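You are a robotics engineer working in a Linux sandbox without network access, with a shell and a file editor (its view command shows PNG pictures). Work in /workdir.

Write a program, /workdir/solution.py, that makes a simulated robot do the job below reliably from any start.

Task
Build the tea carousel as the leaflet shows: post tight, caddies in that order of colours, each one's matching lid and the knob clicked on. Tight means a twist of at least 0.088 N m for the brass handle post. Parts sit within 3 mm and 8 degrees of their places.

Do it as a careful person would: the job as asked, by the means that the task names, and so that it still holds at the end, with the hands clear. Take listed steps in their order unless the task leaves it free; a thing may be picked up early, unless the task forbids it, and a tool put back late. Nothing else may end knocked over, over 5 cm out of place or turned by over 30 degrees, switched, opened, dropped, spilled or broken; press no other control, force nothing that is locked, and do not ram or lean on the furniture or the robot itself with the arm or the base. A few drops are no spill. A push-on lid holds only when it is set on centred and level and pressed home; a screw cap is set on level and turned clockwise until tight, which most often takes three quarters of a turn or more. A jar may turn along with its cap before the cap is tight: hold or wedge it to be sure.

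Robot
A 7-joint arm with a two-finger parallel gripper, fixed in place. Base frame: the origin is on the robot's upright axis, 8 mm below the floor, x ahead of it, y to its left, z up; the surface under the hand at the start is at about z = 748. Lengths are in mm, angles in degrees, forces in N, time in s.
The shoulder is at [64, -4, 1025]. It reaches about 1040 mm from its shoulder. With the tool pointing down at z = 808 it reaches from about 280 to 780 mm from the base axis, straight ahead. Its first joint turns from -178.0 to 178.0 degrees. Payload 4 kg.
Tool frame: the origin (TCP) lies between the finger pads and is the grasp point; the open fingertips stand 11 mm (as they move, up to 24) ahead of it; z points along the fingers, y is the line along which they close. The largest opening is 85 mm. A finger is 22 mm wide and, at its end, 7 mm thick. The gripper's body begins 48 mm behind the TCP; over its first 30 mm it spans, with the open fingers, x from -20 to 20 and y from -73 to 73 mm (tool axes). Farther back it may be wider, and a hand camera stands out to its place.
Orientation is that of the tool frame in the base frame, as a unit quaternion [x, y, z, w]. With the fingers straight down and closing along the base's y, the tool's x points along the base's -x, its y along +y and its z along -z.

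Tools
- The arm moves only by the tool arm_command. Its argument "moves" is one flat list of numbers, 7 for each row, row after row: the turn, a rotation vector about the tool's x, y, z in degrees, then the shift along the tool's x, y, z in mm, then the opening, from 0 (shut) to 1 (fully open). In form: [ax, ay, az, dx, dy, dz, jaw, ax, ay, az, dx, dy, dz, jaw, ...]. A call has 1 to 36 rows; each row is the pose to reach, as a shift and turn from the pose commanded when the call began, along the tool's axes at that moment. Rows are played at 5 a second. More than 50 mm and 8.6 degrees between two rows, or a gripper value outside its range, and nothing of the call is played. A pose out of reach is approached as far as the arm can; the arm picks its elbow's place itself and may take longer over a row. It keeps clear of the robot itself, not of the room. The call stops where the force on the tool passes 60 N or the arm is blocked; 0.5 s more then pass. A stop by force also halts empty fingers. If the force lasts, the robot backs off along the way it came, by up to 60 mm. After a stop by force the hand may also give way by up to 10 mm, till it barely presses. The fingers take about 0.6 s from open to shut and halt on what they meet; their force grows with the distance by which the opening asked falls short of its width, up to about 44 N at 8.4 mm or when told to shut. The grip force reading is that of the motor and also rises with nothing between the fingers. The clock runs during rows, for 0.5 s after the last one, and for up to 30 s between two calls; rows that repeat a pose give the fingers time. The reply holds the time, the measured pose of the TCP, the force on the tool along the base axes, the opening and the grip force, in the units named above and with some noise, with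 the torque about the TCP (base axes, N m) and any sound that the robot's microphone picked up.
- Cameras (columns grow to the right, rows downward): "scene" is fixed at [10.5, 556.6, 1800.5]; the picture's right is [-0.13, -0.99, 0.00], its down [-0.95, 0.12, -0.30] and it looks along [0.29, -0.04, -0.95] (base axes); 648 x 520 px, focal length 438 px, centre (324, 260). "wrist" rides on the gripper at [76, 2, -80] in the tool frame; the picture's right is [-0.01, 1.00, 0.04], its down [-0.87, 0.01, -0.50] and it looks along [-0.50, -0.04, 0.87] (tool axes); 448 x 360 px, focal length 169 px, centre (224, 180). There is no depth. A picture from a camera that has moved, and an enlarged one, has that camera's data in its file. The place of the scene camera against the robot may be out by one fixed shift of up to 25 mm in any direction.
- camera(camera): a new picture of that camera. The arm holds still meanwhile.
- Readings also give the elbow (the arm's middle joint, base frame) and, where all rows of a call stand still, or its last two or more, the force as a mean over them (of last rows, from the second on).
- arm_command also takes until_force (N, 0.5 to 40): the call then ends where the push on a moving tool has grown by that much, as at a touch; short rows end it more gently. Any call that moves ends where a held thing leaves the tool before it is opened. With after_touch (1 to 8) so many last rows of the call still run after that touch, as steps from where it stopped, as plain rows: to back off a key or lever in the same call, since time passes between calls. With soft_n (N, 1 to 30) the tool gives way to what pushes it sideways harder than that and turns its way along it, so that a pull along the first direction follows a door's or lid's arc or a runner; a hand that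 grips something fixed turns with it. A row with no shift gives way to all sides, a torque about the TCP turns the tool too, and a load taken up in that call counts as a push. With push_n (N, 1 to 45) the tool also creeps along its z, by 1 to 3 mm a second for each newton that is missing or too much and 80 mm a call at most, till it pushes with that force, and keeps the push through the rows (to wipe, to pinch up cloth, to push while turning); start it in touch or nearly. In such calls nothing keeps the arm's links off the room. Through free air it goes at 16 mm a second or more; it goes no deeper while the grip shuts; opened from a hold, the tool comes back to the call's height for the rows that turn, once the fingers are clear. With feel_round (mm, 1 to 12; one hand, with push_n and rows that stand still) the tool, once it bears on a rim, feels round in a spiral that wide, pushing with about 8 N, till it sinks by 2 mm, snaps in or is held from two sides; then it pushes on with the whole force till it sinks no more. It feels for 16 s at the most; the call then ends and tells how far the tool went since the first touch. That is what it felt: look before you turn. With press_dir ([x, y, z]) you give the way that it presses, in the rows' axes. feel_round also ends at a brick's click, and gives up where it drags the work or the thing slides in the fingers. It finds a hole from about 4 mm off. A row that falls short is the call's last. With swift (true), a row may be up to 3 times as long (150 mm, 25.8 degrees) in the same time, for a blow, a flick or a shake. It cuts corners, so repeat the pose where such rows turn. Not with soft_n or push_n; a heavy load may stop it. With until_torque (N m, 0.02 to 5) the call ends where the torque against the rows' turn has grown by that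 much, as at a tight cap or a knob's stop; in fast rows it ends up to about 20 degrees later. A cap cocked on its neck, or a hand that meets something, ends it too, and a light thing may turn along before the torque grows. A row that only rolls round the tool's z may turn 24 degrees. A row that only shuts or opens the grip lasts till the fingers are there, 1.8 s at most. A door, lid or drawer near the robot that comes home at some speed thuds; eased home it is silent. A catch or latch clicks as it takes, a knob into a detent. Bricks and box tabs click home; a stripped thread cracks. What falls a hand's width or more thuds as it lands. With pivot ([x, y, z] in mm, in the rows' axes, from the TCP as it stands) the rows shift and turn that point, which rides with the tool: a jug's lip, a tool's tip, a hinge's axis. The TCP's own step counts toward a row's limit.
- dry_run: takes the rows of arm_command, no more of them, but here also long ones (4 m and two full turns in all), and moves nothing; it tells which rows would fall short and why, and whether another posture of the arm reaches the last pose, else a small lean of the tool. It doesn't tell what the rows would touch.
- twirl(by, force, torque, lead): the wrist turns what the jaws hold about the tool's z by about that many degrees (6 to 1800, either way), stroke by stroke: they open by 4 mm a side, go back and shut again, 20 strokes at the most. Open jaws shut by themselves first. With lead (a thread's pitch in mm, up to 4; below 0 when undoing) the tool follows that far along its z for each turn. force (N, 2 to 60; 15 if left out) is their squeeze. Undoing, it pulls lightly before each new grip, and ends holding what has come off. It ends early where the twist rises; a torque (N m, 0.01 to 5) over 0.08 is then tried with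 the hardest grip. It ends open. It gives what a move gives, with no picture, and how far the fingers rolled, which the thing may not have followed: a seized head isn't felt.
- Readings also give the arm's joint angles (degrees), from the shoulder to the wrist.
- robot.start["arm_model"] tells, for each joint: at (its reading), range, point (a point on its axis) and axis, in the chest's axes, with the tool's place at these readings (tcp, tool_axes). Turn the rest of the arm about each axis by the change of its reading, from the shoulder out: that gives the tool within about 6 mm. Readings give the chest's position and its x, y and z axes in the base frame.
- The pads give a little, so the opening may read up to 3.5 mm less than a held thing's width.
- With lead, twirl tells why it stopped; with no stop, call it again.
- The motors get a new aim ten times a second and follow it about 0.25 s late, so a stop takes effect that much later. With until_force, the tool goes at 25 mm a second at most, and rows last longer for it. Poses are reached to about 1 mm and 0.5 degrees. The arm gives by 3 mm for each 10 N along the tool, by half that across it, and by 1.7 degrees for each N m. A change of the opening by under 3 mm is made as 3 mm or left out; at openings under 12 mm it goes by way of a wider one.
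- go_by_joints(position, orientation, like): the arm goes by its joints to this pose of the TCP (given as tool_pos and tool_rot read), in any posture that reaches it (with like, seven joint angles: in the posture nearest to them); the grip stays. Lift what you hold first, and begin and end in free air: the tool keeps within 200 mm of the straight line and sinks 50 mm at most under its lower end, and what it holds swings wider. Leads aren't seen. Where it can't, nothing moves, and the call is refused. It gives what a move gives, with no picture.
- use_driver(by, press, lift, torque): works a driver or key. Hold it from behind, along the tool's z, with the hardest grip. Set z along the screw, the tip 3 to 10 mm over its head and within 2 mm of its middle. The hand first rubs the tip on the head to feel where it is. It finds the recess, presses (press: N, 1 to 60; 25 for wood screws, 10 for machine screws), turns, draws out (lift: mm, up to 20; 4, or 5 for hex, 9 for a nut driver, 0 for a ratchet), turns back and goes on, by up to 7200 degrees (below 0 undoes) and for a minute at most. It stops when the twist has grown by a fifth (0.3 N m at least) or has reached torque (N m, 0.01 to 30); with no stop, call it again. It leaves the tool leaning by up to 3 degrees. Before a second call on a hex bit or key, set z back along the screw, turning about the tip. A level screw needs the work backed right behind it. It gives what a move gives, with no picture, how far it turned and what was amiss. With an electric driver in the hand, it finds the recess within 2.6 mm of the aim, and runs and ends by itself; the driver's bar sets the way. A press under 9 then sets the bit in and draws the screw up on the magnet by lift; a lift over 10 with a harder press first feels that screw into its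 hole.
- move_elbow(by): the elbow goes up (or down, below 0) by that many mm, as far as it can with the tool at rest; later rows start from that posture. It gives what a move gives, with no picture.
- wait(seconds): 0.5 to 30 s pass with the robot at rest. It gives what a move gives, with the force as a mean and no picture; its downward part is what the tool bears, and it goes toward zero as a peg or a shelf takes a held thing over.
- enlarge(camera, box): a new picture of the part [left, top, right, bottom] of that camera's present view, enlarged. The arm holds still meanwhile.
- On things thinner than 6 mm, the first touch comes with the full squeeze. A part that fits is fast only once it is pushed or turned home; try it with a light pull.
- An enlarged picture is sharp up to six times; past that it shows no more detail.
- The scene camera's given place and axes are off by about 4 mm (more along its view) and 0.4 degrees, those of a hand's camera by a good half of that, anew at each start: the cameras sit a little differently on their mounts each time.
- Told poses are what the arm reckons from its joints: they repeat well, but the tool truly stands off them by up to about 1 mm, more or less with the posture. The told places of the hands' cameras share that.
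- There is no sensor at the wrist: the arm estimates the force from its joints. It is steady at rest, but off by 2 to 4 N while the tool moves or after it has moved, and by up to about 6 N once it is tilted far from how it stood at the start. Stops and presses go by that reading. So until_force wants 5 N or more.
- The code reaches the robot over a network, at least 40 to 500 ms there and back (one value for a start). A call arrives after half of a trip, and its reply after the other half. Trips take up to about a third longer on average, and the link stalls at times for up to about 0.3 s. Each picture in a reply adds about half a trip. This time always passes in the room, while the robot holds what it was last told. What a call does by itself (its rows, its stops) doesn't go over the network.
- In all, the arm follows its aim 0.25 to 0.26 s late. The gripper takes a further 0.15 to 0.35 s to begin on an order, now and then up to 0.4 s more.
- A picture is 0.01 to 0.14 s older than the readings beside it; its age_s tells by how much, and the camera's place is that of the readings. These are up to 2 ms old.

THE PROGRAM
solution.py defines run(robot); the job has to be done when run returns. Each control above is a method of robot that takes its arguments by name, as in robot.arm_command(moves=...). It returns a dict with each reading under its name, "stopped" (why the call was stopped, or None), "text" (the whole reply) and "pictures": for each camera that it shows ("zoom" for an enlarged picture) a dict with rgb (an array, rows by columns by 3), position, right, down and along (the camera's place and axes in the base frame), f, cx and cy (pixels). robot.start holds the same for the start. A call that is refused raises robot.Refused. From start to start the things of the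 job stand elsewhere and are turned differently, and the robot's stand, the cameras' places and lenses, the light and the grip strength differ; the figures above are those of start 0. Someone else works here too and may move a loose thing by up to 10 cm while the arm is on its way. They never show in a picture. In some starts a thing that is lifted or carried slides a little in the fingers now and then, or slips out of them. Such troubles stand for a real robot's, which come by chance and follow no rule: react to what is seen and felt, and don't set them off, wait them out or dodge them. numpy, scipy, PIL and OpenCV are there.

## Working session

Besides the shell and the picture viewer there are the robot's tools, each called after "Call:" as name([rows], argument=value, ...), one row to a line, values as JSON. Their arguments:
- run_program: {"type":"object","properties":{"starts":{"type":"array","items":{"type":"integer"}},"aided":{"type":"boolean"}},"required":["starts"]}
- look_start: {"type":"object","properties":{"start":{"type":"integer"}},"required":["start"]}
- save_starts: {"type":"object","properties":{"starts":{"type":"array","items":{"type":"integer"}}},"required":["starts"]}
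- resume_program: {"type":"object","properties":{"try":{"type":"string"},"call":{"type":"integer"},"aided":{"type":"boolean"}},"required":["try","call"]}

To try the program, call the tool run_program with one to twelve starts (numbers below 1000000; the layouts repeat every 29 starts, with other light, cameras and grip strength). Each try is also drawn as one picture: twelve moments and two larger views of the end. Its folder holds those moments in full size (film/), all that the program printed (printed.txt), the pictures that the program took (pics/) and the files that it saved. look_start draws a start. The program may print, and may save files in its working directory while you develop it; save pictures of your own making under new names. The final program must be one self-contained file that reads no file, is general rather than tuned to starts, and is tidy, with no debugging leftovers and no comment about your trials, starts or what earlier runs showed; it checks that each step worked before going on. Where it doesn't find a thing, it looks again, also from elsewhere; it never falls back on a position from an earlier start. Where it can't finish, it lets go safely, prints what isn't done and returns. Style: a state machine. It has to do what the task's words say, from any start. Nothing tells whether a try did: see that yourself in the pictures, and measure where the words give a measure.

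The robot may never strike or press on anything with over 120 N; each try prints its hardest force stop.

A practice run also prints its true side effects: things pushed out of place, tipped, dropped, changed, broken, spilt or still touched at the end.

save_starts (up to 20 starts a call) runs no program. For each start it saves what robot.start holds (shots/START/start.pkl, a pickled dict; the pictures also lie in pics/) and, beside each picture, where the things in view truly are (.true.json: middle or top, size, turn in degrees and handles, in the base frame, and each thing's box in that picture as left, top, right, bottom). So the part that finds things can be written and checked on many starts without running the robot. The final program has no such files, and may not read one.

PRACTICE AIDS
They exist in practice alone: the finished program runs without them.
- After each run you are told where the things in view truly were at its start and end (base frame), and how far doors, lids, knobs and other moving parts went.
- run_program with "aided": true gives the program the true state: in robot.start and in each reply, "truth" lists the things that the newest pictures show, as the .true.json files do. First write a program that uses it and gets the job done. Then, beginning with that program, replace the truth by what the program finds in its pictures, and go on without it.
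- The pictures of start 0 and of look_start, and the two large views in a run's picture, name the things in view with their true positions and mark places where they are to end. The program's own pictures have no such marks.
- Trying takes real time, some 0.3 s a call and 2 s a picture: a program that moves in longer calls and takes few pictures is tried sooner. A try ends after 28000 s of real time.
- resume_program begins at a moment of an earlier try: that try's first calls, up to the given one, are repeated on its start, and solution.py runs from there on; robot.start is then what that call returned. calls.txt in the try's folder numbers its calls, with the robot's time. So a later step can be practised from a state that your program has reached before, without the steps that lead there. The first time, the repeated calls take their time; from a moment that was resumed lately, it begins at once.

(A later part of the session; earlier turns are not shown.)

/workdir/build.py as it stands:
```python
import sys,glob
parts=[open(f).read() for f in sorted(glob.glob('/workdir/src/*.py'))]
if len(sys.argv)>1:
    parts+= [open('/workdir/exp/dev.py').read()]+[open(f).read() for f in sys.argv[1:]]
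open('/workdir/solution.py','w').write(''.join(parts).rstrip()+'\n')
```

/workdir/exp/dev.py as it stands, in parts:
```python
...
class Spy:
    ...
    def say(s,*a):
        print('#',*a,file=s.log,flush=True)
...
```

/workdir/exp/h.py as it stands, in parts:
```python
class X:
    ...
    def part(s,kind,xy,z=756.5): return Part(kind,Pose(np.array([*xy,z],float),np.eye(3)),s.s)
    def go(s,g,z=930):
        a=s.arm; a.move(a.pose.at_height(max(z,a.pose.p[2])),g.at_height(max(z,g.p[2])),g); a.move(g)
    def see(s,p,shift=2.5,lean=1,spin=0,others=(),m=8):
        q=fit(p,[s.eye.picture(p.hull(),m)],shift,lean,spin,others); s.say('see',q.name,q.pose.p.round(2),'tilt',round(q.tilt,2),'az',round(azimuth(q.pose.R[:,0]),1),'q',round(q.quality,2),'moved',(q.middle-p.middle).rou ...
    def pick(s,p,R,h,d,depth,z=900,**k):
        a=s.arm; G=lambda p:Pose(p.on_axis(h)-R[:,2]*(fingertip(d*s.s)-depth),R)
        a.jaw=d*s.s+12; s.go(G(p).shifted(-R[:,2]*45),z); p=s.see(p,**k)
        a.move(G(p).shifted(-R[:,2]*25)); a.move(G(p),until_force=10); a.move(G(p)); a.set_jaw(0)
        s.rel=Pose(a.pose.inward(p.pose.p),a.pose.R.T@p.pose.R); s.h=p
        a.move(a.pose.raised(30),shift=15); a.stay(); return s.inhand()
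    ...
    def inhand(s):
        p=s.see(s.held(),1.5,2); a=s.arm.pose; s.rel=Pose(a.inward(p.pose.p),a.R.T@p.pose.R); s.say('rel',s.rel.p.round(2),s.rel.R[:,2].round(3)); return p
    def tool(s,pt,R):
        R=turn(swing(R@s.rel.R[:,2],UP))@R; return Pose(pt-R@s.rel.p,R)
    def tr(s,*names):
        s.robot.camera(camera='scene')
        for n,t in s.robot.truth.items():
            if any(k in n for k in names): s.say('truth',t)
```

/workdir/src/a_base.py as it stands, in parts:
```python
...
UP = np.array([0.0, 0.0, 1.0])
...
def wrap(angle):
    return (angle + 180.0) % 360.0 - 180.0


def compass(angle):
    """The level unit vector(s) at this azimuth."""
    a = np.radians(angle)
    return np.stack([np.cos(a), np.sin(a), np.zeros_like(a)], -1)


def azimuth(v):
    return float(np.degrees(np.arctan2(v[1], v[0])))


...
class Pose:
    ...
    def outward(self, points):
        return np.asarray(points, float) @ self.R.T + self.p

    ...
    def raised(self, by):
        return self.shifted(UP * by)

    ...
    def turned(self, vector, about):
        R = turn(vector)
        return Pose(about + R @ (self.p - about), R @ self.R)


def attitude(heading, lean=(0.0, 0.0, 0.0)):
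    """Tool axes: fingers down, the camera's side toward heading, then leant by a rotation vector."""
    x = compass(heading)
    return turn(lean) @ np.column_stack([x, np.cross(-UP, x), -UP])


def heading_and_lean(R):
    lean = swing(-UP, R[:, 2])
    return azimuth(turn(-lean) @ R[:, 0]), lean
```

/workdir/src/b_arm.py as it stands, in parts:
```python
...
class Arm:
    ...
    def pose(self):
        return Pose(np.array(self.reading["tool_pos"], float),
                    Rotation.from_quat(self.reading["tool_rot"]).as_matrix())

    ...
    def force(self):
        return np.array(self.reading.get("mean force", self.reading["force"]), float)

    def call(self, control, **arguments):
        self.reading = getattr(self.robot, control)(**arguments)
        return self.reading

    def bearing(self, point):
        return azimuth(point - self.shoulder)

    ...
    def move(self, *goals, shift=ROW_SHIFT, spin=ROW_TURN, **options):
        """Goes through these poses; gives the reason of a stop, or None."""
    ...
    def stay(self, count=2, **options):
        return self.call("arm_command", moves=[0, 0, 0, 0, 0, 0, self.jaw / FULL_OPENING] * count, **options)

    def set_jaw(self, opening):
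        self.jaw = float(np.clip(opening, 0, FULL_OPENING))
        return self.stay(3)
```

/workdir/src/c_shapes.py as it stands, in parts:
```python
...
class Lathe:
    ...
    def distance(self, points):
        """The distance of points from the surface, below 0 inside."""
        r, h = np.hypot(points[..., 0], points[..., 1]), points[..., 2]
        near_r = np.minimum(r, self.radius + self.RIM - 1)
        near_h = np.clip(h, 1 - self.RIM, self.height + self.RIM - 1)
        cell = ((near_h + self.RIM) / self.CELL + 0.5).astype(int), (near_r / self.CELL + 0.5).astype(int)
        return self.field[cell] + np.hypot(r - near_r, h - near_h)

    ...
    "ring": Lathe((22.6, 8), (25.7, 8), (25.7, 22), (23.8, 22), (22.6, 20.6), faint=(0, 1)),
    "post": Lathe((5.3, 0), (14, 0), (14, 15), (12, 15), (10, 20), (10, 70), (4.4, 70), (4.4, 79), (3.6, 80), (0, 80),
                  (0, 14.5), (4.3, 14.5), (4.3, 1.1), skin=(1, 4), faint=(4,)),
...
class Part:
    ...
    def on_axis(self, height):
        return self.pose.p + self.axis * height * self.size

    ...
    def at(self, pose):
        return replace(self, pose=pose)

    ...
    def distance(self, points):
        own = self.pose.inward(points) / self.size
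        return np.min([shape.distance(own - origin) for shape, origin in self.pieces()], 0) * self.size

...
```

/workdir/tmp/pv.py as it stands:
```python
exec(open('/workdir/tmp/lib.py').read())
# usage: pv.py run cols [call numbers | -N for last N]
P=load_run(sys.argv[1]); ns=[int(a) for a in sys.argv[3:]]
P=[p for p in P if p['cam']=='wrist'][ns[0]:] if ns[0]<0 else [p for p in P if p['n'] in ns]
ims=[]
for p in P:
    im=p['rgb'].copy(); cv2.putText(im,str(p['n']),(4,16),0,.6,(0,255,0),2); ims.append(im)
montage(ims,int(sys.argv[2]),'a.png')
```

```bash
cd /workdir; tmp/lg | grep '^#\|sound\|crack\|click\|stopped' | cut -c1-200
```

```text
# truth {name: brass handle post,centre: [370.0,584.0,865.0],size: [26.0,26.0,75.0],yaw: 165.0,tilt: 0,foot_top_z: [827.0,903.0]}
# back Mz 0.08 Fz 0.2 head -67.7 [(marble,-176.0),(wooden,144.0),(brass ,165.0)]
# free Mz 0.0 Fz -0.3 head -77.5 [(marble,-176.0),(wooden,144.0),(brass ,165.0)]
# free Mz -0.16 Fz -0.1 head -87.5 [(marble,-176.0),(wooden,144.0),(brass ,165.0)]
# free Mz 0.02 Fz -0.6 head -97.5 [(marble,-176.0),(wooden,144.0),(brass ,165.0)]
# back Mz -0.1 Fz -0.9 head -177.5 [(marble,-176.0),(wooden,144.0),(brass ,165.0)]
# shut Mz -0.1 Fz -0.67 head -177.6 [(marble,-176.0),(wooden,144.0),(brass ,165.0)]
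# turn Mz 0.06 Fz -0.9 head 152.1 [(marble,-176.0),(wooden,144.0),(brass ,134.0)]
# turn Mz -0.09 Fz -0.1 head 122.4 [(marble,-176.0),(wooden,144.0),(brass ,104.0)]
# turn Mz 0.08 Fz 1.8 head 92.1 [(marble,-176.0),(wooden,144.0),(brass ,74.0)]
# turn Mz 0.05 Fz 0.3 head 62.1 [(marble,-176.0),(wooden,144.0),(brass ,44.0)]
# turn Mz -0.02 Fz -0.8 head 32.2 [(marble,-176.0),(wooden,144.0),(brass ,14.0)]
# turn Mz 0.12 Fz -0.1 head 2.3 [(marble,-176.0),(wooden,144.0),(brass ,-16.0)]
# turn Mz -0.08 Fz 0.6 head -27.5 [(marble,-176.0),(wooden,144.0),(brass ,-46.0)]
# turn Mz -0.16 Fz -0.8 head -57.4 [(marble,-176.0),(wooden,144.0),(brass ,-76.0)]
# turn Mz 0.12 Fz -0.6 head -87.6 [(marble,-176.0),(wooden,144.0),(brass ,-106.0)]
# back Mz -0.07 Fz -0.4 head -167.4 [(marble,-176.0),(wooden,144.0),(brass ,-106.0)]
# shut Mz -0.04 Fz -0.48 head -167.6 [(marble,-176.0),(wooden,144.0),(brass ,-106.0)]
# turn Mz 0.09 Fz -0.6 head -177.7 [(marble,-176.0),(wooden,144.0),(brass ,-116.0)]
# turn Mz 0.04 Fz -0.6 head 172.4 [(marble,-176.0),(wooden,144.0),(brass ,-126.0)]
# turn Mz -0.05 Fz -0.6 head 162.4 [(marble,-176.0),(wooden,144.0),(brass ,-136.0)]
# turn Mz 0.21 Fz -0.8 head 152.1 [(marble,-176.0),(wooden,144.0),(brass ,-146.0)]
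# turn Mz 0.18 Fz -0.4 head 142.4 [(marble,-176.0),(wooden,144.0),(brass ,-156.0)]
# turn Mz 0.02 Fz 0.5 head 132.4 [(marble,-176.0),(wooden,144.0),(brass ,-166.0)]
# turn Mz -0.06 Fz -0.6 head 122.4 [(marble,-176.0),(wooden,144.0),(brass ,-176.0)]
# turn Mz 0.03 Fz -0.2 head 112.3 [(marble,-176.0),(wooden,144.0),(brass ,174.0)]
# turn Mz -0.02 Fz 1.0 head 102.4 [(marble,-176.0),(wooden,144.0),(brass ,164.0)]
# turn Mz -0.01 Fz 0.7 head 92.6 [(marble,-176.0),(wooden,144.0),(brass ,155.0)]
# turn Mz 0.1 Fz -0.2 head 82.2 [(marble,-176.0),(wooden,144.0),(brass ,144.0)]
# turn Mz 0.13 Fz -1.0 head 72.3 [(marble,-176.0),(wooden,144.0),(brass ,134.0)]
# turn Mz -0.02 Fz 0.0 head 62.4 [(marble,-176.0),(wooden,144.0),(brass ,124.0)]
# turn Mz -0.01 Fz 0.3 head 52.4 [(marble,-176.0),(wooden,144.0),(brass ,114.0)]
# turn Mz 0.19 Fz -0.1 head 42.5 [(marble,-176.0),(wooden,144.0),(brass ,104.0)]
# turn Mz 0.29 Fz -0.2 head 32.5 [(marble,-176.0),(wooden,144.0),(brass ,95.0)]
# turn Mz 0.1 Fz 0.6 head 22.7 [(marble,-176.0),(wooden,144.0),(brass ,85.0)]
# turn Mz 0.18 Fz 1.0 head 12.5 [(marble,-176.0),(wooden,140.0),(brass ,75.0)]
# turn Mz 0.11 Fz 0.8 head 2.3 [(marble,-176.0),(wooden,130.0),(brass ,65.0)]
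# turn Mz 0.1 Fz -0.3 head -7.5 [(marble,-176.0),(wooden,120.0),(brass ,55.0)]
# free Mz -0.09 Fz -0.1 head -17.6 [(marble,-176.0),(wooden,120.0),(brass ,55.0)]
# free Mz 0.1 Fz -1.0 head -27.5 [(marble,-176.0),(wooden,120.0),(brass ,55.0)]
# free Mz -0.07 Fz 0.7 head -37.6 [(marble,-176.0),(wooden,120.0),(brass ,55.0)]
# truth {name: marble carousel foot,centre: [370.0,584.0,797.0],size: [132.0,132.0,81.0],yaw: -176.0,tilt: 0,foot_top_z: [757.0,838.0]}
# truth {name: brass handle post,centre: [369.0,584.0,863.0],size: [26.0,26.0,75.0],yaw: 55.0,tilt: 0,foot_top_z: [826.0,901.0]}
```

```bash
cd /workdir; sed -i 's/(10, 20), (10, 70), (4.4, 70), (4.4, 79), (3.6, 80)/(10, 20), (9.8, 70), (4.2, 70), (4.1, 79), (3.1, 80)/' src/c_shapes.py
cat > exp/e6.py <<'E'
def run(robot):
    x=X(robot); a=x.arm; s=x.s; T=x.robot.truth
    x.tr('post')
    def roll(by,step,hold=0,**k):
        n=int(np.ceil(abs(by)/step)); return a.call('arm_command',moves=[v for i in list(range(1,n+1))+[n]*hold for v in (0,0,by*i/n,0,0,0,a.jaw/85)],**k)
    def series(tag,n=14,by=4,**k):
        M=[];F=[]
        for i in range(n): roll(by,4,**k); M.append(a.reading['moment'][2]); F.append(a.force[2])
        x.say(tag,'Mz',np.mean(M[2:]).round(3),M,'Fz',np.mean(F).round(1),'z',a.pose.p[2],'head',round(heading_and_lean(a.pose.R)[0],1),[(n[:6],T[n]['yaw']) for n in T if any(k in n for k in('post','foot','turnt'))],wrap(T['brass handle post']['yaw']-T['wooden turntable']['yaw']))
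    roll(-220,23); series('free'); a.set_jaw(0); series('drag')
    for f in (10,20):
        a.stay(4,push_n=f); series(f'push{f}')
    a.move(a.pose.raised(6)); a.set_jaw(30); roll(-220,23); series('free1',by=1); a.set_jaw(0)
    for f in (30,42):
        a.stay(4,push_n=f); series(f'push{f}')
    a.move(a.pose.raised(12)); a.set_jaw(30)
    x.tr('post','foot')
E
python3 build.py exp/h.py exp/e6.py; tail -1 runs/008*/calls.txt
```

```text
144 265.3 s camera
```

Call:
resume_program(try="008_start0", call=143, aided=true)

```text
start 0: the program ran to its end; ended at 390 s after 113 calls; force stops 0; side effects: none; picture: runs/009_start0/film.png
truly, at the start (base frame, mm): marble carousel foot middle [368.0, 583.0, 797.0], turned -176.0 degrees; steel bearing middle [19.0, 633.0, 761.0], turned 129.0 degrees; wooden turntable middle [153.0, 723.0, 778.0], turned 165.0 degrees; red tea caddy middle [671.0, 335.0, 776.0], turned -25.0 degrees; yellow tea caddy middle [258.0, 384.0, 785.0], turned 28.0 degrees; green tea caddy middle [482.0, 267.0, 785.0], turned 81.0 degrees; blue tea caddy middle [536.0, 324.0, 785.0], turned -169.0 degrees; white tea caddy middle [445.0, 149.0, 776.0], turned -165.0 degrees; black tea caddy middle [494.0, 522.0, 785.0], turned 54.0 degrees; brass handle post middle [72.0, 581.0, 768.0], turned 57.0 degrees; wooden knob middle [146.0, 520.0, 771.0], turned 82.0 degrees; red caddy lid middle [403.0, 326.0, 764.0], turned -16.0 degrees; yellow caddy lid middle [175.0, 433.0, 764.0], turned 35.0 degrees; green caddy lid middle [284.0, 307.0, 764.0], turned 60.0 degrees; blue caddy lid middle [417.0, 465.0, 764.0], turned 115.0 degrees; white caddy lid middle [327.0, 300.0, 764.0], turned 21.0 degrees
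truly, at the end (base frame, mm): wooden turntable middle [371.0, 588.0, 804.0], turned -18.0 degrees; red tea caddy middle [671.0, 335.0, 776.0], turned -25.0 degrees; yellow tea caddy middle [258.0, 385.0, 785.0], turned 28.0 degrees; green tea caddy middle [482.0, 267.0, 785.0], turned 81.0 degrees; blue tea caddy middle [536.0, 324.0, 785.0], turned -169.0 degrees; white tea caddy middle [445.0, 149.0, 776.0], turned -165.0 degrees; black tea caddy middle [494.0, 522.0, 785.0], turned 54.0 degrees; brass handle post middle [371.0, 589.0, 863.0], turned -83.0 degrees; wooden knob middle [146.0, 521.0, 771.0], turned 82.0 degrees; red caddy lid middle [403.0, 326.0, 764.0], turned -16.0 degrees; yellow caddy lid middle [175.0, 433.0, 764.0], turned 35.0 degrees; green caddy lid middle [284.0, 307.0, 764.0], turned 60.0 degrees; blue caddy lid middle [417.0, 465.0, 764.0], turned 115.0 degrees; white caddy lid middle [327.0, 300.0, 764.0], turned 21.0 degrees; black caddy lid middle [345.0, 415.0, 764.0], turned -177.0 degrees; tea carousel board middle [288.0, 522.0, 752.0], turned -46.0 degrees
```

```bash
cd /workdir; tmp/lg | grep '^#\|sound\|crack\|click\|stopped\|push_n' | cut -c1-300; tmp/lg | tail -4
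```

```text
# truth {name: brass handle post,centre: [369.0,584.0,863.0],size: [26.0,26.0,75.0],yaw: 55.0,tilt: 0,foot_top_z: [826.0,901.0]}
# free Mz 0.105 [-0.13,-0.06,0.07,0.06,0.05,0.19,0.3,0.18,0.07,0.02,0.06,0.13,0.14,-0.01] Fz -0.1 z 884.2 head 126.4 [(wooden,120.0),(brass ,55.0)] -65.0
# drag Mz 0.179 [0.16,0.05,0.08,0.07,0.17,0.18,0.21,0.05,0.17,0.27,0.22,0.2,0.25,0.28] Fz -0.3 z 884.4 head 70.7 [(wooden,65.0),(brass ,0.0)] -65.0
33 m4,push_n: 10} t 304.8 p [369.1,582.8,884.4] F [-1.3,-3.2,8.31] M [-0.11,0.05,0.27] w 20.0 43.2 q [47,63,-49,46,42,83,-9] 
# push10 Mz 0.246 [0.28,0.33,0.45,0.3,0.2,0.33,0.21,0.27,0.21,0.16,0.3,0.14,0.15,0.23] Fz 8.2 z 883.8 head 14.9 [(wooden,15.0),(brass ,-50.0)] -65.0
48 m4,push_n: 20} t 319.6 p [368.9,584.8,883.7] F [-0.17,-0.88,16.77] M [-0.18,0.05,0.18] w 20.0 44.1 q [49,61,-40,46,33,80,-62] 
# push20 Mz 0.35 [0.31,0.25,0.29,0.56,0.6,0.4,0.16,0.21,0.21,0.44,0.31,0.36,0.32,0.34] Fz 16.6 z 880.2 head -41.1 [(wooden,7.0),(brass ,-58.0)] -65.0
# free1 Mz 0.013 [0.01,0.04,0.05,-0.01,-0.1,-0.07,-0.06,-0.02,0.07,0.05,0.1,0.04,0.0,0.11] Fz -0.4 z 873.8 head 164.4 [(wooden,7.0),(brass ,-58.0)] -65.0
81 m4,push_n: 30} t 357.5 p [368.5,583.0,874.4] F [-1.97,-5.35,19.56] M [-0.18,0.09,0.1] w 21.2 43.6 q [44,67,-61,46,53,85,81] 
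# push30 Mz 0.223 [0.1,0.19,0.02,0.22,0.16,0.13,0.32,0.28,-0.11,0.02,0.51,0.43,0.33,0.37] Fz 21.6 z 868.1 head 108.7 [(wooden,1.0),(brass ,-64.0)] -65.0
96 m4,push_n: 42} t 372.7 p [369.1,587.0,863.6] F [-0.83,-6.4,30.61] M [0.14,0.03,0.13] w 22.0 43.7 q [46,65,-52,48,45,80,27] 
# push42 Mz 0.515 [0.47,0.45,0.53,0.5,0.31,0.42,0.24,0.39,0.55,0.71,0.73,0.64,0.52,0.64] Fz 33.1 z 863.5 head 53.2 [(wooden,-17.0),(brass ,-83.0)] -66.0
# truth {name: brass handle post,centre: [371.0,589.0,863.0],size: [26.0,26.0,75.0],yaw: -83.0,tilt: 0,foot_top_z: [826.0,901.0]}
# push42 Mz 0.515 [0.47,0.45,0.53,0.5,0.31,0.42,0.24,0.39,0.55,0.71,0.73,0.64,0.52,0.64] Fz 33.1 z 863.5 head 53.2 [(wooden,-17.0),(brass ,-83.0)] -66.0
111 m2} t 387.1 p [370.9,588.7,863.5] F [3.2,4.3,17.5] M [-0.18,-0.09,0.31] w 22.4 43.3 q [48,63,-43,48,37,78,-26] 
112 m3} t 389.2 p [370.9,588.7,863.6] F [0.41,0.79,-0.1] M [0.08,0.33,0.03] w 30.0 0.1 q [48,62,-42,47,37,78,-26] 
# truth {name: brass handle post,centre: [371.0,589.0,863.0],size: [26.0,26.0,75.0],yaw: -83.0,tilt: 0,foot_top_z: [826.0,901.0]}
```

```bash
cd /workdir
cat > exp/e7.py <<'E'
def run(robot):
    x=X(robot); a=x.arm; s=x.s; T=x.robot.truth
    a.move(a.pose.raised(55))
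    tt=x.part('turntable',(369,584),782.5); tt=tt.at(tt.pose.turned(UP*120,tt.pose.p)); b=a.bearing(tt.pose.p)
    post=x.part('post',(369,584),825.5)
    p=x.part('knob',(146,520)); x.pick(p,attitude(a.bearing(p.pose.p)-60),20,34,10,z=940)
    R=attitude(b-60); x.go(x.tool(post.on_axis(80)+UP*15,R),950); h=x.inhand(); post=x.see(post,others=[h],lean=.3)
    a.move(x.tool(post.on_axis(80)+UP*3,R)); a.move(x.tool(post.on_axis(80)-UP*12,R),until_force=6,shift=2); x.inhand()
    a.stay(8,push_n=25); x.inhand(); x.tr('knob')
    a.move(a.pose.raised(a.force[2]*.3)); a.stay(); a.move(a.pose.raised(3),until_force=5); a.stay(); x.inhand(); a.set_jaw(45); a.move(a.pose.raised(30)); x.tr('knob')
    knob=x.part('knob',(369,584),890)
    p=x.part('caddy',(482,267)); x.pick(p,attitude(a.bearing(p.pose.p)),42,44,8,z=960)
    ring=lambda az: min((tt.pose.outward((o+UP*8)*s) for o in compass(np.arange(6)*60.)*62),key=lambda q:abs(wrap(azimuth(q-tt.pose.p)-az)))
    c=ring(b-130); az=azimuth(c-tt.pose.p); R=attitude(az)
    x.go(x.tool(c+UP*40,R),900); h=x.inhand(); tt=x.see(tt,others=[h,post,knob],spin=2,lean=.5); c=ring(az)
    a.move(x.tool(c+UP*17,R)); a.move(x.tool(c-UP*2,R),until_force=6,shift=4); x.inhand(); a.move(a.pose.raised(1.5))
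    for k in range(4):
        a.move(a.pose.turned(UP*10,tt.pose.p),spin=4); x.say([(n[:6],T[n]['yaw']) for n in T if any(k in n for k in('post','turnt'))])
    cad=x.inhand(); a.set_jaw(48); a.move(a.pose.raised(50)); x.tr('green tea','turnt','post'); az+=40
    p=x.part('lid',(284,307)); x.pick(p,attitude(-9),7,46,5,z=900)
    R=attitude(az); x.go(x.tool(cad.on_axis(60)+UP*25,R),900); h=x.inhand(); cad=x.see(cad,others=[h,tt,post])
    a.move(x.tool(cad.on_axis(60)+UP*3,R)); a.move(x.tool(cad.on_axis(60)-UP*13,R),until_force=6,shift=2); x.inhand()
    a.stay(8,push_n=15); x.inhand(); a.stay(8,push_n=30); x.inhand(); x.tr('green')
    a.move(a.pose.raised(a.force[2]*.3)); a.stay(); a.move(a.pose.raised(4),until_force=5); a.stay(); h=x.inhand(); x.see(cad,others=[h,tt,post]); x.tr('green'); a.move(a.pose.raised(-5),until_force=5)
    a.set_jaw(50); a.move(a.pose.raised(40)); x.tr('green'); x.see(h)
E
python3 build.py exp/h.py exp/e7.py
```

```text
(no output)
```

Call:
resume_program(try="008_start0", call=143, aided=true)

```text
start 0: the program ran to its end; ended at 386 s after 90 calls; force stops 0; side effects: none; picture: runs/010_start0/film.png
truly, at the start (base frame, mm): marble carousel foot middle [368.0, 583.0, 797.0], turned -176.0 degrees; steel bearing middle [19.0, 633.0, 761.0], turned 129.0 degrees; wooden turntable middle [153.0, 723.0, 778.0], turned 165.0 degrees; red tea caddy middle [671.0, 335.0, 776.0], turned -25.0 degrees; yellow tea caddy middle [258.0, 384.0, 785.0], turned 28.0 degrees; green tea caddy middle [482.0, 267.0, 785.0], turned 81.0 degrees; blue tea caddy middle [536.0, 324.0, 785.0], turned -169.0 degrees; white tea caddy middle [445.0, 149.0, 776.0], turned -165.0 degrees; black tea caddy middle [494.0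, 522.0, 785.0], turned 54.0 degrees; brass handle post middle [72.0, 581.0, 768.0], turned 57.0 degrees; wooden knob middle [146.0, 520.0, 771.0], turned 82.0 degrees; red caddy lid middle [403.0, 326.0, 764.0], turned -16.0 degrees; yellow caddy lid middle [175.0, 433.0, 764.0], turned 35.0 degrees; green caddy lid middle [284.0, 307.0, 764.0], turned 60.0 degrees; blue caddy lid middle [417.0, 465.0, 764.0], turned 115.0 degrees; white caddy lid middle [327.0, 300.0, 764.0], turned 21.0 degrees
truly, at the end (base frame, mm): wooden turntable middle [369.0, 585.0, 804.0], turned 162.0 degrees; red tea caddy middle [671.0, 335.0, 776.0], turned -25.0 degrees; yellow tea caddy middle [258.0, 384.0, 785.0], turned 28.0 degrees; green tea caddy middle [424.0, 567.0, 819.0], turned 32.0 degrees; blue tea caddy middle [536.0, 324.0, 785.0], turned -169.0 degrees; white tea caddy middle [445.0, 149.0, 776.0], turned -165.0 degrees; black tea caddy middle [494.0, 522.0, 785.0], turned 54.0 degrees; brass handle post middle [369.0, 584.0, 863.0], turned 55.0 degrees; wooden knob middle [369.0, 584.0, 906.0], turned 64.0 degrees; red caddy lid middle [404.0, 326.0, 764.0], turned -16.0 degrees; yellow caddy lid middle [175.0, 433.0, 764.0], turned 35.0 degrees; green caddy lid middle [424.0, 567.0, 845.0], turned 46.0 degrees; blue caddy lid middle [417.0, 465.0, 764.0], turned 115.0 degrees; white caddy lid middle [327.0, 300.0, 764.0], turned 21.0 degrees; black caddy lid middle [345.0, 415.0, 764.0], turned -177.0 degrees; tea carousel board middle [288.0, 522.0, 752.0], turned -46.0 degrees
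```

```bash
cd /workdir; tmp/lg | sed -e 's/ M \[[^]]*\]//' -e 's/ q \[[^]]*\]//' -e 's/the force on the tool changed.*got//' -e 's/,size: \[[^]]*\]//' | grep -v '# rel' | cut -c1-260 | tail -n +11
```

```text
# see knob [143.69 521.27 786.23] tilt 0.61 az 0.0 q 0.77 moved [-1.8 0.7 -0.3]
13 m14} t 286.0 p [371.1,582.6,948.8] F [-1.0,-1.8,1.3] w 32.0 43.5 
14 m2} t 287.1 p [370.0,582.8,948.8] F [-0.9,-2.2,0.1] w 32.0 44.2 
# see knob [368.59 583.92 916.31] tilt 0.44 az -18.0 q 0.7 moved [0.1 0. 0.1]
# see post [368.1 583.65 825.64] tilt 0.13 az -0.0 q 0.39 moved [-0.9 -0.4 0.1]
17 m2} t 289.1 p [369.9,583.4,936.1] F [0.0,-0.6,0.1] w 32.0 43.7 
18 m10,until_force: 6} t 292.1 p [369.4,582.7,925.1] F [0.4,-1.0,2.2] w 32.0 43.8 ["stopped in row 10: "]
# see knob [367.87 583.72 892.64] tilt 0.19 az -18.1 q 0.71 moved [ 0. -0. 0.]
20 m8,push_n: 25} t 294.8 p [369.5,583.5,923.3] F [-1.71,-6.36,19.53] w 32.0 43.7 [heard: snap]
# see knob [368.08 584.45 891.03] tilt 0.24 az -18.2 q 0.68 moved [-0. -0.1 0.2]
# truth {name: wooden knob,centre: [369.0,584.0,906.0],yaw: 64.0,tilt: 0,foot_top_z: [892.0,921.0]}
23 m2} t 296.8 p [369.6,583.6,923.3] F [-1.1,-4.2,17.3] w 32.0 43.7 
24 m2} t 297.9 p [369.6,583.6,923.3] F [-1.04,-4.22,17.24] w 32.0 43.3 
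25 m2,until_force: 5} t 299.1 p [369.7,583.6,923.3] F [-0.8,-3.2,13.5] w 32.0 44.1 
26 m2} t 300.2 p [369.7,583.7,923.3] F [-0.72,-3.31,13.49] w 32.0 43.8 
# see knob [368.31 584.64 891.07] tilt 0.31 az -18.2 q 0.71 moved [0. 0. 0.]
28 m3} t 302.8 p [369.6,583.7,923.4] F [0.75,-1.52,0.89] w 45.2 0.0 
29 m3} t 304.1 p [369.4,583.3,943.1] F [0.7,-0.1,0.2] w 45.2 0.1 
# truth {name: wooden knob,centre: [369.0,584.0,906.0],yaw: 64.0,tilt: 0,foot_top_z: [892.0,921.0]}
31 m16} t 308.4 p [482.8,266.8,856.7] F [0.4,-0.6,0.6] w 54.0 0.0 
32 m2} t 309.6 p [482.0,267.2,855.5] F [0.6,0.3,0.6] w 54.0 0.0 
# see caddy [481.3 266.36 756.56] tilt 0.6 az 0.0 q 0.72 moved [-0.8 -0.4 0.1]
34 m3} t 311.5 p [480.5,266.7,835.1] F [0.2,-0.4,0.1] w 54.0 0.0 
35 m3,until_force: 10} t 313.4 p [481.3,267.3,811.0] F [-0.1,-1.5,0.9] w 54.0 0.0 
36 m2} t 314.5 p [481.2,266.0,810.1] F [-0.4,-1.3,0.7] w 54.0 0.0 
37 m3} t 316.3 p [481.2,265.7,810.1] F [-0.43,-1.15,0.2] w 41.2 43.9 
38 m5} t 318.1 p [481.8,265.8,840.4] F [-0.7,0.0,-2.3] w 41.2 43.6 
39 m2} t 319.2 p [481.7,265.8,840.1] F [-0.58,0.13,-2.34] w 41.2 43.1 
# see caddy [481.54 265.89 786.27] tilt 0.72 az 0.0 q 0.75 moved [-0.3 -0.5 -0.3]
41 m19} t 324.2 p [397.3,533.3,884.7] F [0.2,-0.1,0.2] w 41.2 43.8 
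42 m2} t 325.3 p [398.5,533.4,884.8] F [0.0,-0.2,0.2] w 41.2 43.4 
# see caddy [399.28 533.74 831.17] tilt 0.06 az -92.7 q 0.71 moved [ 0.1 -0.2 0.2]
# see turntable [367.82 583.44 782.32] tilt 0.62 az 120.9 q 0.53 moved [-1. -0.4 -0.2]
45 m3} t 327.8 p [396.3,532.7,860.4] F [0.1,0.4,-0.9] w 41.2 44.0 
46 m7,until_force: 6} t 330.0 p [397.4,532.7,844.1] F [-0.5,-0.5,3.1] w 41.2 44.2 
# see caddy [398.16 533.08 790.47] tilt 0.08 az -92.7 q 0.66 moved [0. 0. 0.]
48 m2} t 331.6 p [397.5,532.8,844.2] F [-0.5,-0.1,2.2] w 41.2 43.7 
49 m5} t 333.3 p [405.3,539.0,844.1] F [-1.3,-2.5,2.4] w 41.2 43.5 
# [(wooden,129.0),(brass ,55.0)]
50 m5} t 335.1 p [412.0,545.9,844.0] F [-1.3,-1.8,2.8] w 41.2 44.0 
# [(wooden,138.0),(brass ,55.0)]
51 m5} t 336.8 p [418.4,554.2,843.9] F [-1.5,-1.8,3.0] w 41.2 43.4 
# [(wooden,149.0),(brass ,55.0)]
52 m5} t 338.6 p [423.4,564.0,844.3] F [-2.1,-3.5,3.0] w 41.2 43.5 
# [(wooden,160.0),(brass ,55.0)]
# see caddy [423.95 564.34 790.67] tilt 0.45 az -52.6 q 0.65 moved [-0. -0. 0.]
54 m3} t 340.6 p [423.1,563.9,843.0] F [-1.3,-1.75,1.08] w 48.0 0.1 
55 m4} t 342.2 p [422.5,563.0,893.0] F [0.2,-1.0,-2.0] w 48.0 0.0 
# truth {name: wooden turntable,centre: [369.0,584.0,804.0],yaw: 160.0,tilt: 0,foot_top_z: [783.0,825.0]}
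# truth {name: brass handle post,centre: [369.0,584.0,863.0],yaw: 55.0,tilt: 0,foot_top_z: [826.0,901.0]}
# truth {name: green tea caddy,centre: [424.0,564.0,819.0],yaw: 29.0,tilt: 0,foot_top_z: [791.0,847.0]}
57 m13} t 345.9 p [285.0,307.0,824.5] F [-0.4,-0.4,0.8] w 56.0 0.1 
58 m2} t 347.1 p [283.8,307.4,824.5] F [0.1,-0.3,0.5] w 56.0 0.0 
# see lid [282.75 307.35 756.13] tilt 0.65 az -0.0 q 0.71 moved [-1.2 0.4 -0.4]
60 m3} t 349.0 p [282.9,307.3,805.6] F [-0.3,-0.7,0.1] w 56.0 0.0 
61 m3,until_force: 10} t 350.9 p [282.9,307.3,779.0] F [0.4,-0.5,0.0] w 56.0 0.0 
62 m2} t 352.1 p [283.4,308.2,780.3] F [0.5,-0.7,-0.5] w 56.0 0.0 
63 m3} t 354.3 p [283.4,308.1,780.3] F [0.3,-0.69,-0.44] w 43.2 43.6 
64 m5} t 356.1 p [282.7,307.4,810.2] F [1.2,-1.3,-1.6] w 43.2 43.7 
65 m2} t 357.3 p [282.7,307.4,810.3] F [1.28,-1.26,-1.67] w 43.2 43.5 
# see lid [282.59 307.97 786.21] tilt 0.84 az -0.0 q 0.73 moved [0.5 1.3 0.1]
67 m14} t 361.4 p [424.4,564.3,896.1] F [-0.4,0.0,0.3] w 43.2 44.0 
68 m2} t 362.5 p [423.6,564.3,896.4] F [0.1,0.6,0.1] w 43.2 43.1 
# see lid [423.98 565.28 872.64] tilt 0.68 az -10.8 q 0.67 moved [ 0.3 -0. 0.3]
# see caddy [423.7 563.85 791.32] tilt 0.67 az -52.5 q 0.66 moved [-0.1 -0.4 0.7]
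71 m3} t 364.9 p [423.8,562.7,873.8] F [-0.1,-0.3,0.7] w 43.2 43.3 
72 m10,until_force: 6} t 367.6 p [424.4,564.3,862.4] F [0.0,-1.5,3.9] w 43.2 43.8 
# see lid [424.55 565.19 838.67] tilt 0.18 az -11.2 q 0.61 moved [-0. 0. 0.]
74 m8,push_n: 15} t 370.5 p [425.1,565.2,860.8] F [0.07,-2.14,12.48] w 43.2 43.9 
# see lid [425.28 566.29 837.15] tilt 1.2 az -11.2 q 0.6 moved [ 0. -0. 0.1]
76 m8,push_n: 30} t 373.2 p [426.2,566.8,851.8] F [-1.54,-3.91,23.86] w 43.2 42.5 [heard: snap]
# see lid [427.18 568.53 828.64] tilt 3.27 az -11.1 q 0.18 moved [0.2 0.6 0.5]
# truth {name: green caddy lid,centre: [427.0,567.0,844.0],yaw: 46.0,tilt: 2,foot_top_z: [835.0,852.0]}
# truth {name: green tea caddy,centre: [426.0,568.0,818.0],yaw: 32.0,tilt: 2,foot_top_z: [788.0,847.0]}
79 m2} t 375.1 p [426.2,567.1,851.8] F [-0.4,-0.8,17.2] w 42.8 42.4 
80 m2} t 376.3 p [426.2,567.1,851.8] F [-0.59,-0.86,16.95] w 42.8 42.8 
81 m2,until_force: 5} t 377.4 p [426.1,566.8,851.9] F [0.1,0.4,12.2] w 42.8 42.0 
82 m2} t 378.6 p [426.0,566.7,851.9] F [0.09,0.21,11.9] w 42.8 42.3 
# see lid [427.02 568.52 828.44] tilt 4.03 az -11.3 q 0.19 moved [-0.1 0.1 -0.3]
# see caddy [428.75 565.45 798.31] tilt 0.85 az -52.5 q 0.24 moved [5.2 1.6 7. ]
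# truth {name: green caddy lid,centre: [427.0,567.0,844.0],yaw: 46.0,tilt: 2,foot_top_z: [836.0,852.0]}
# truth {name: green tea caddy,centre: [426.0,567.0,818.0],yaw: 32.0,tilt: 2,foot_top_z: [788.0,847.0]}
86 m2,until_force: 5} t 381.4 p [425.8,566.3,852.3] F [-1.4,-0.7,1.7] w 42.8 43.0 ["stopped in row 2: "]
87 m3} t 383.4 p [426.1,566.4,851.2] F [-0.98,-0.52,1.11] w 49.6 0.0 
88 m4} t 384.9 p [426.1,566.8,891.7] F [-0.4,-0.7,-0.1] w 49.6 0.1 
# truth {name: green caddy lid,centre: [424.0,567.0,845.0],yaw: 46.0,tilt: 0,foot_top_z: [838.0,853.0]}
# truth {name: green tea caddy,centre: [424.0,567.0,819.0],yaw: 32.0,tilt: 0,foot_top_z: [791.0,847.0]}
# see lid [424.23 567.83 831.36] tilt 3.25 az -11.4 q 0.19 moved [-2.7 -0.7 2.9]
```

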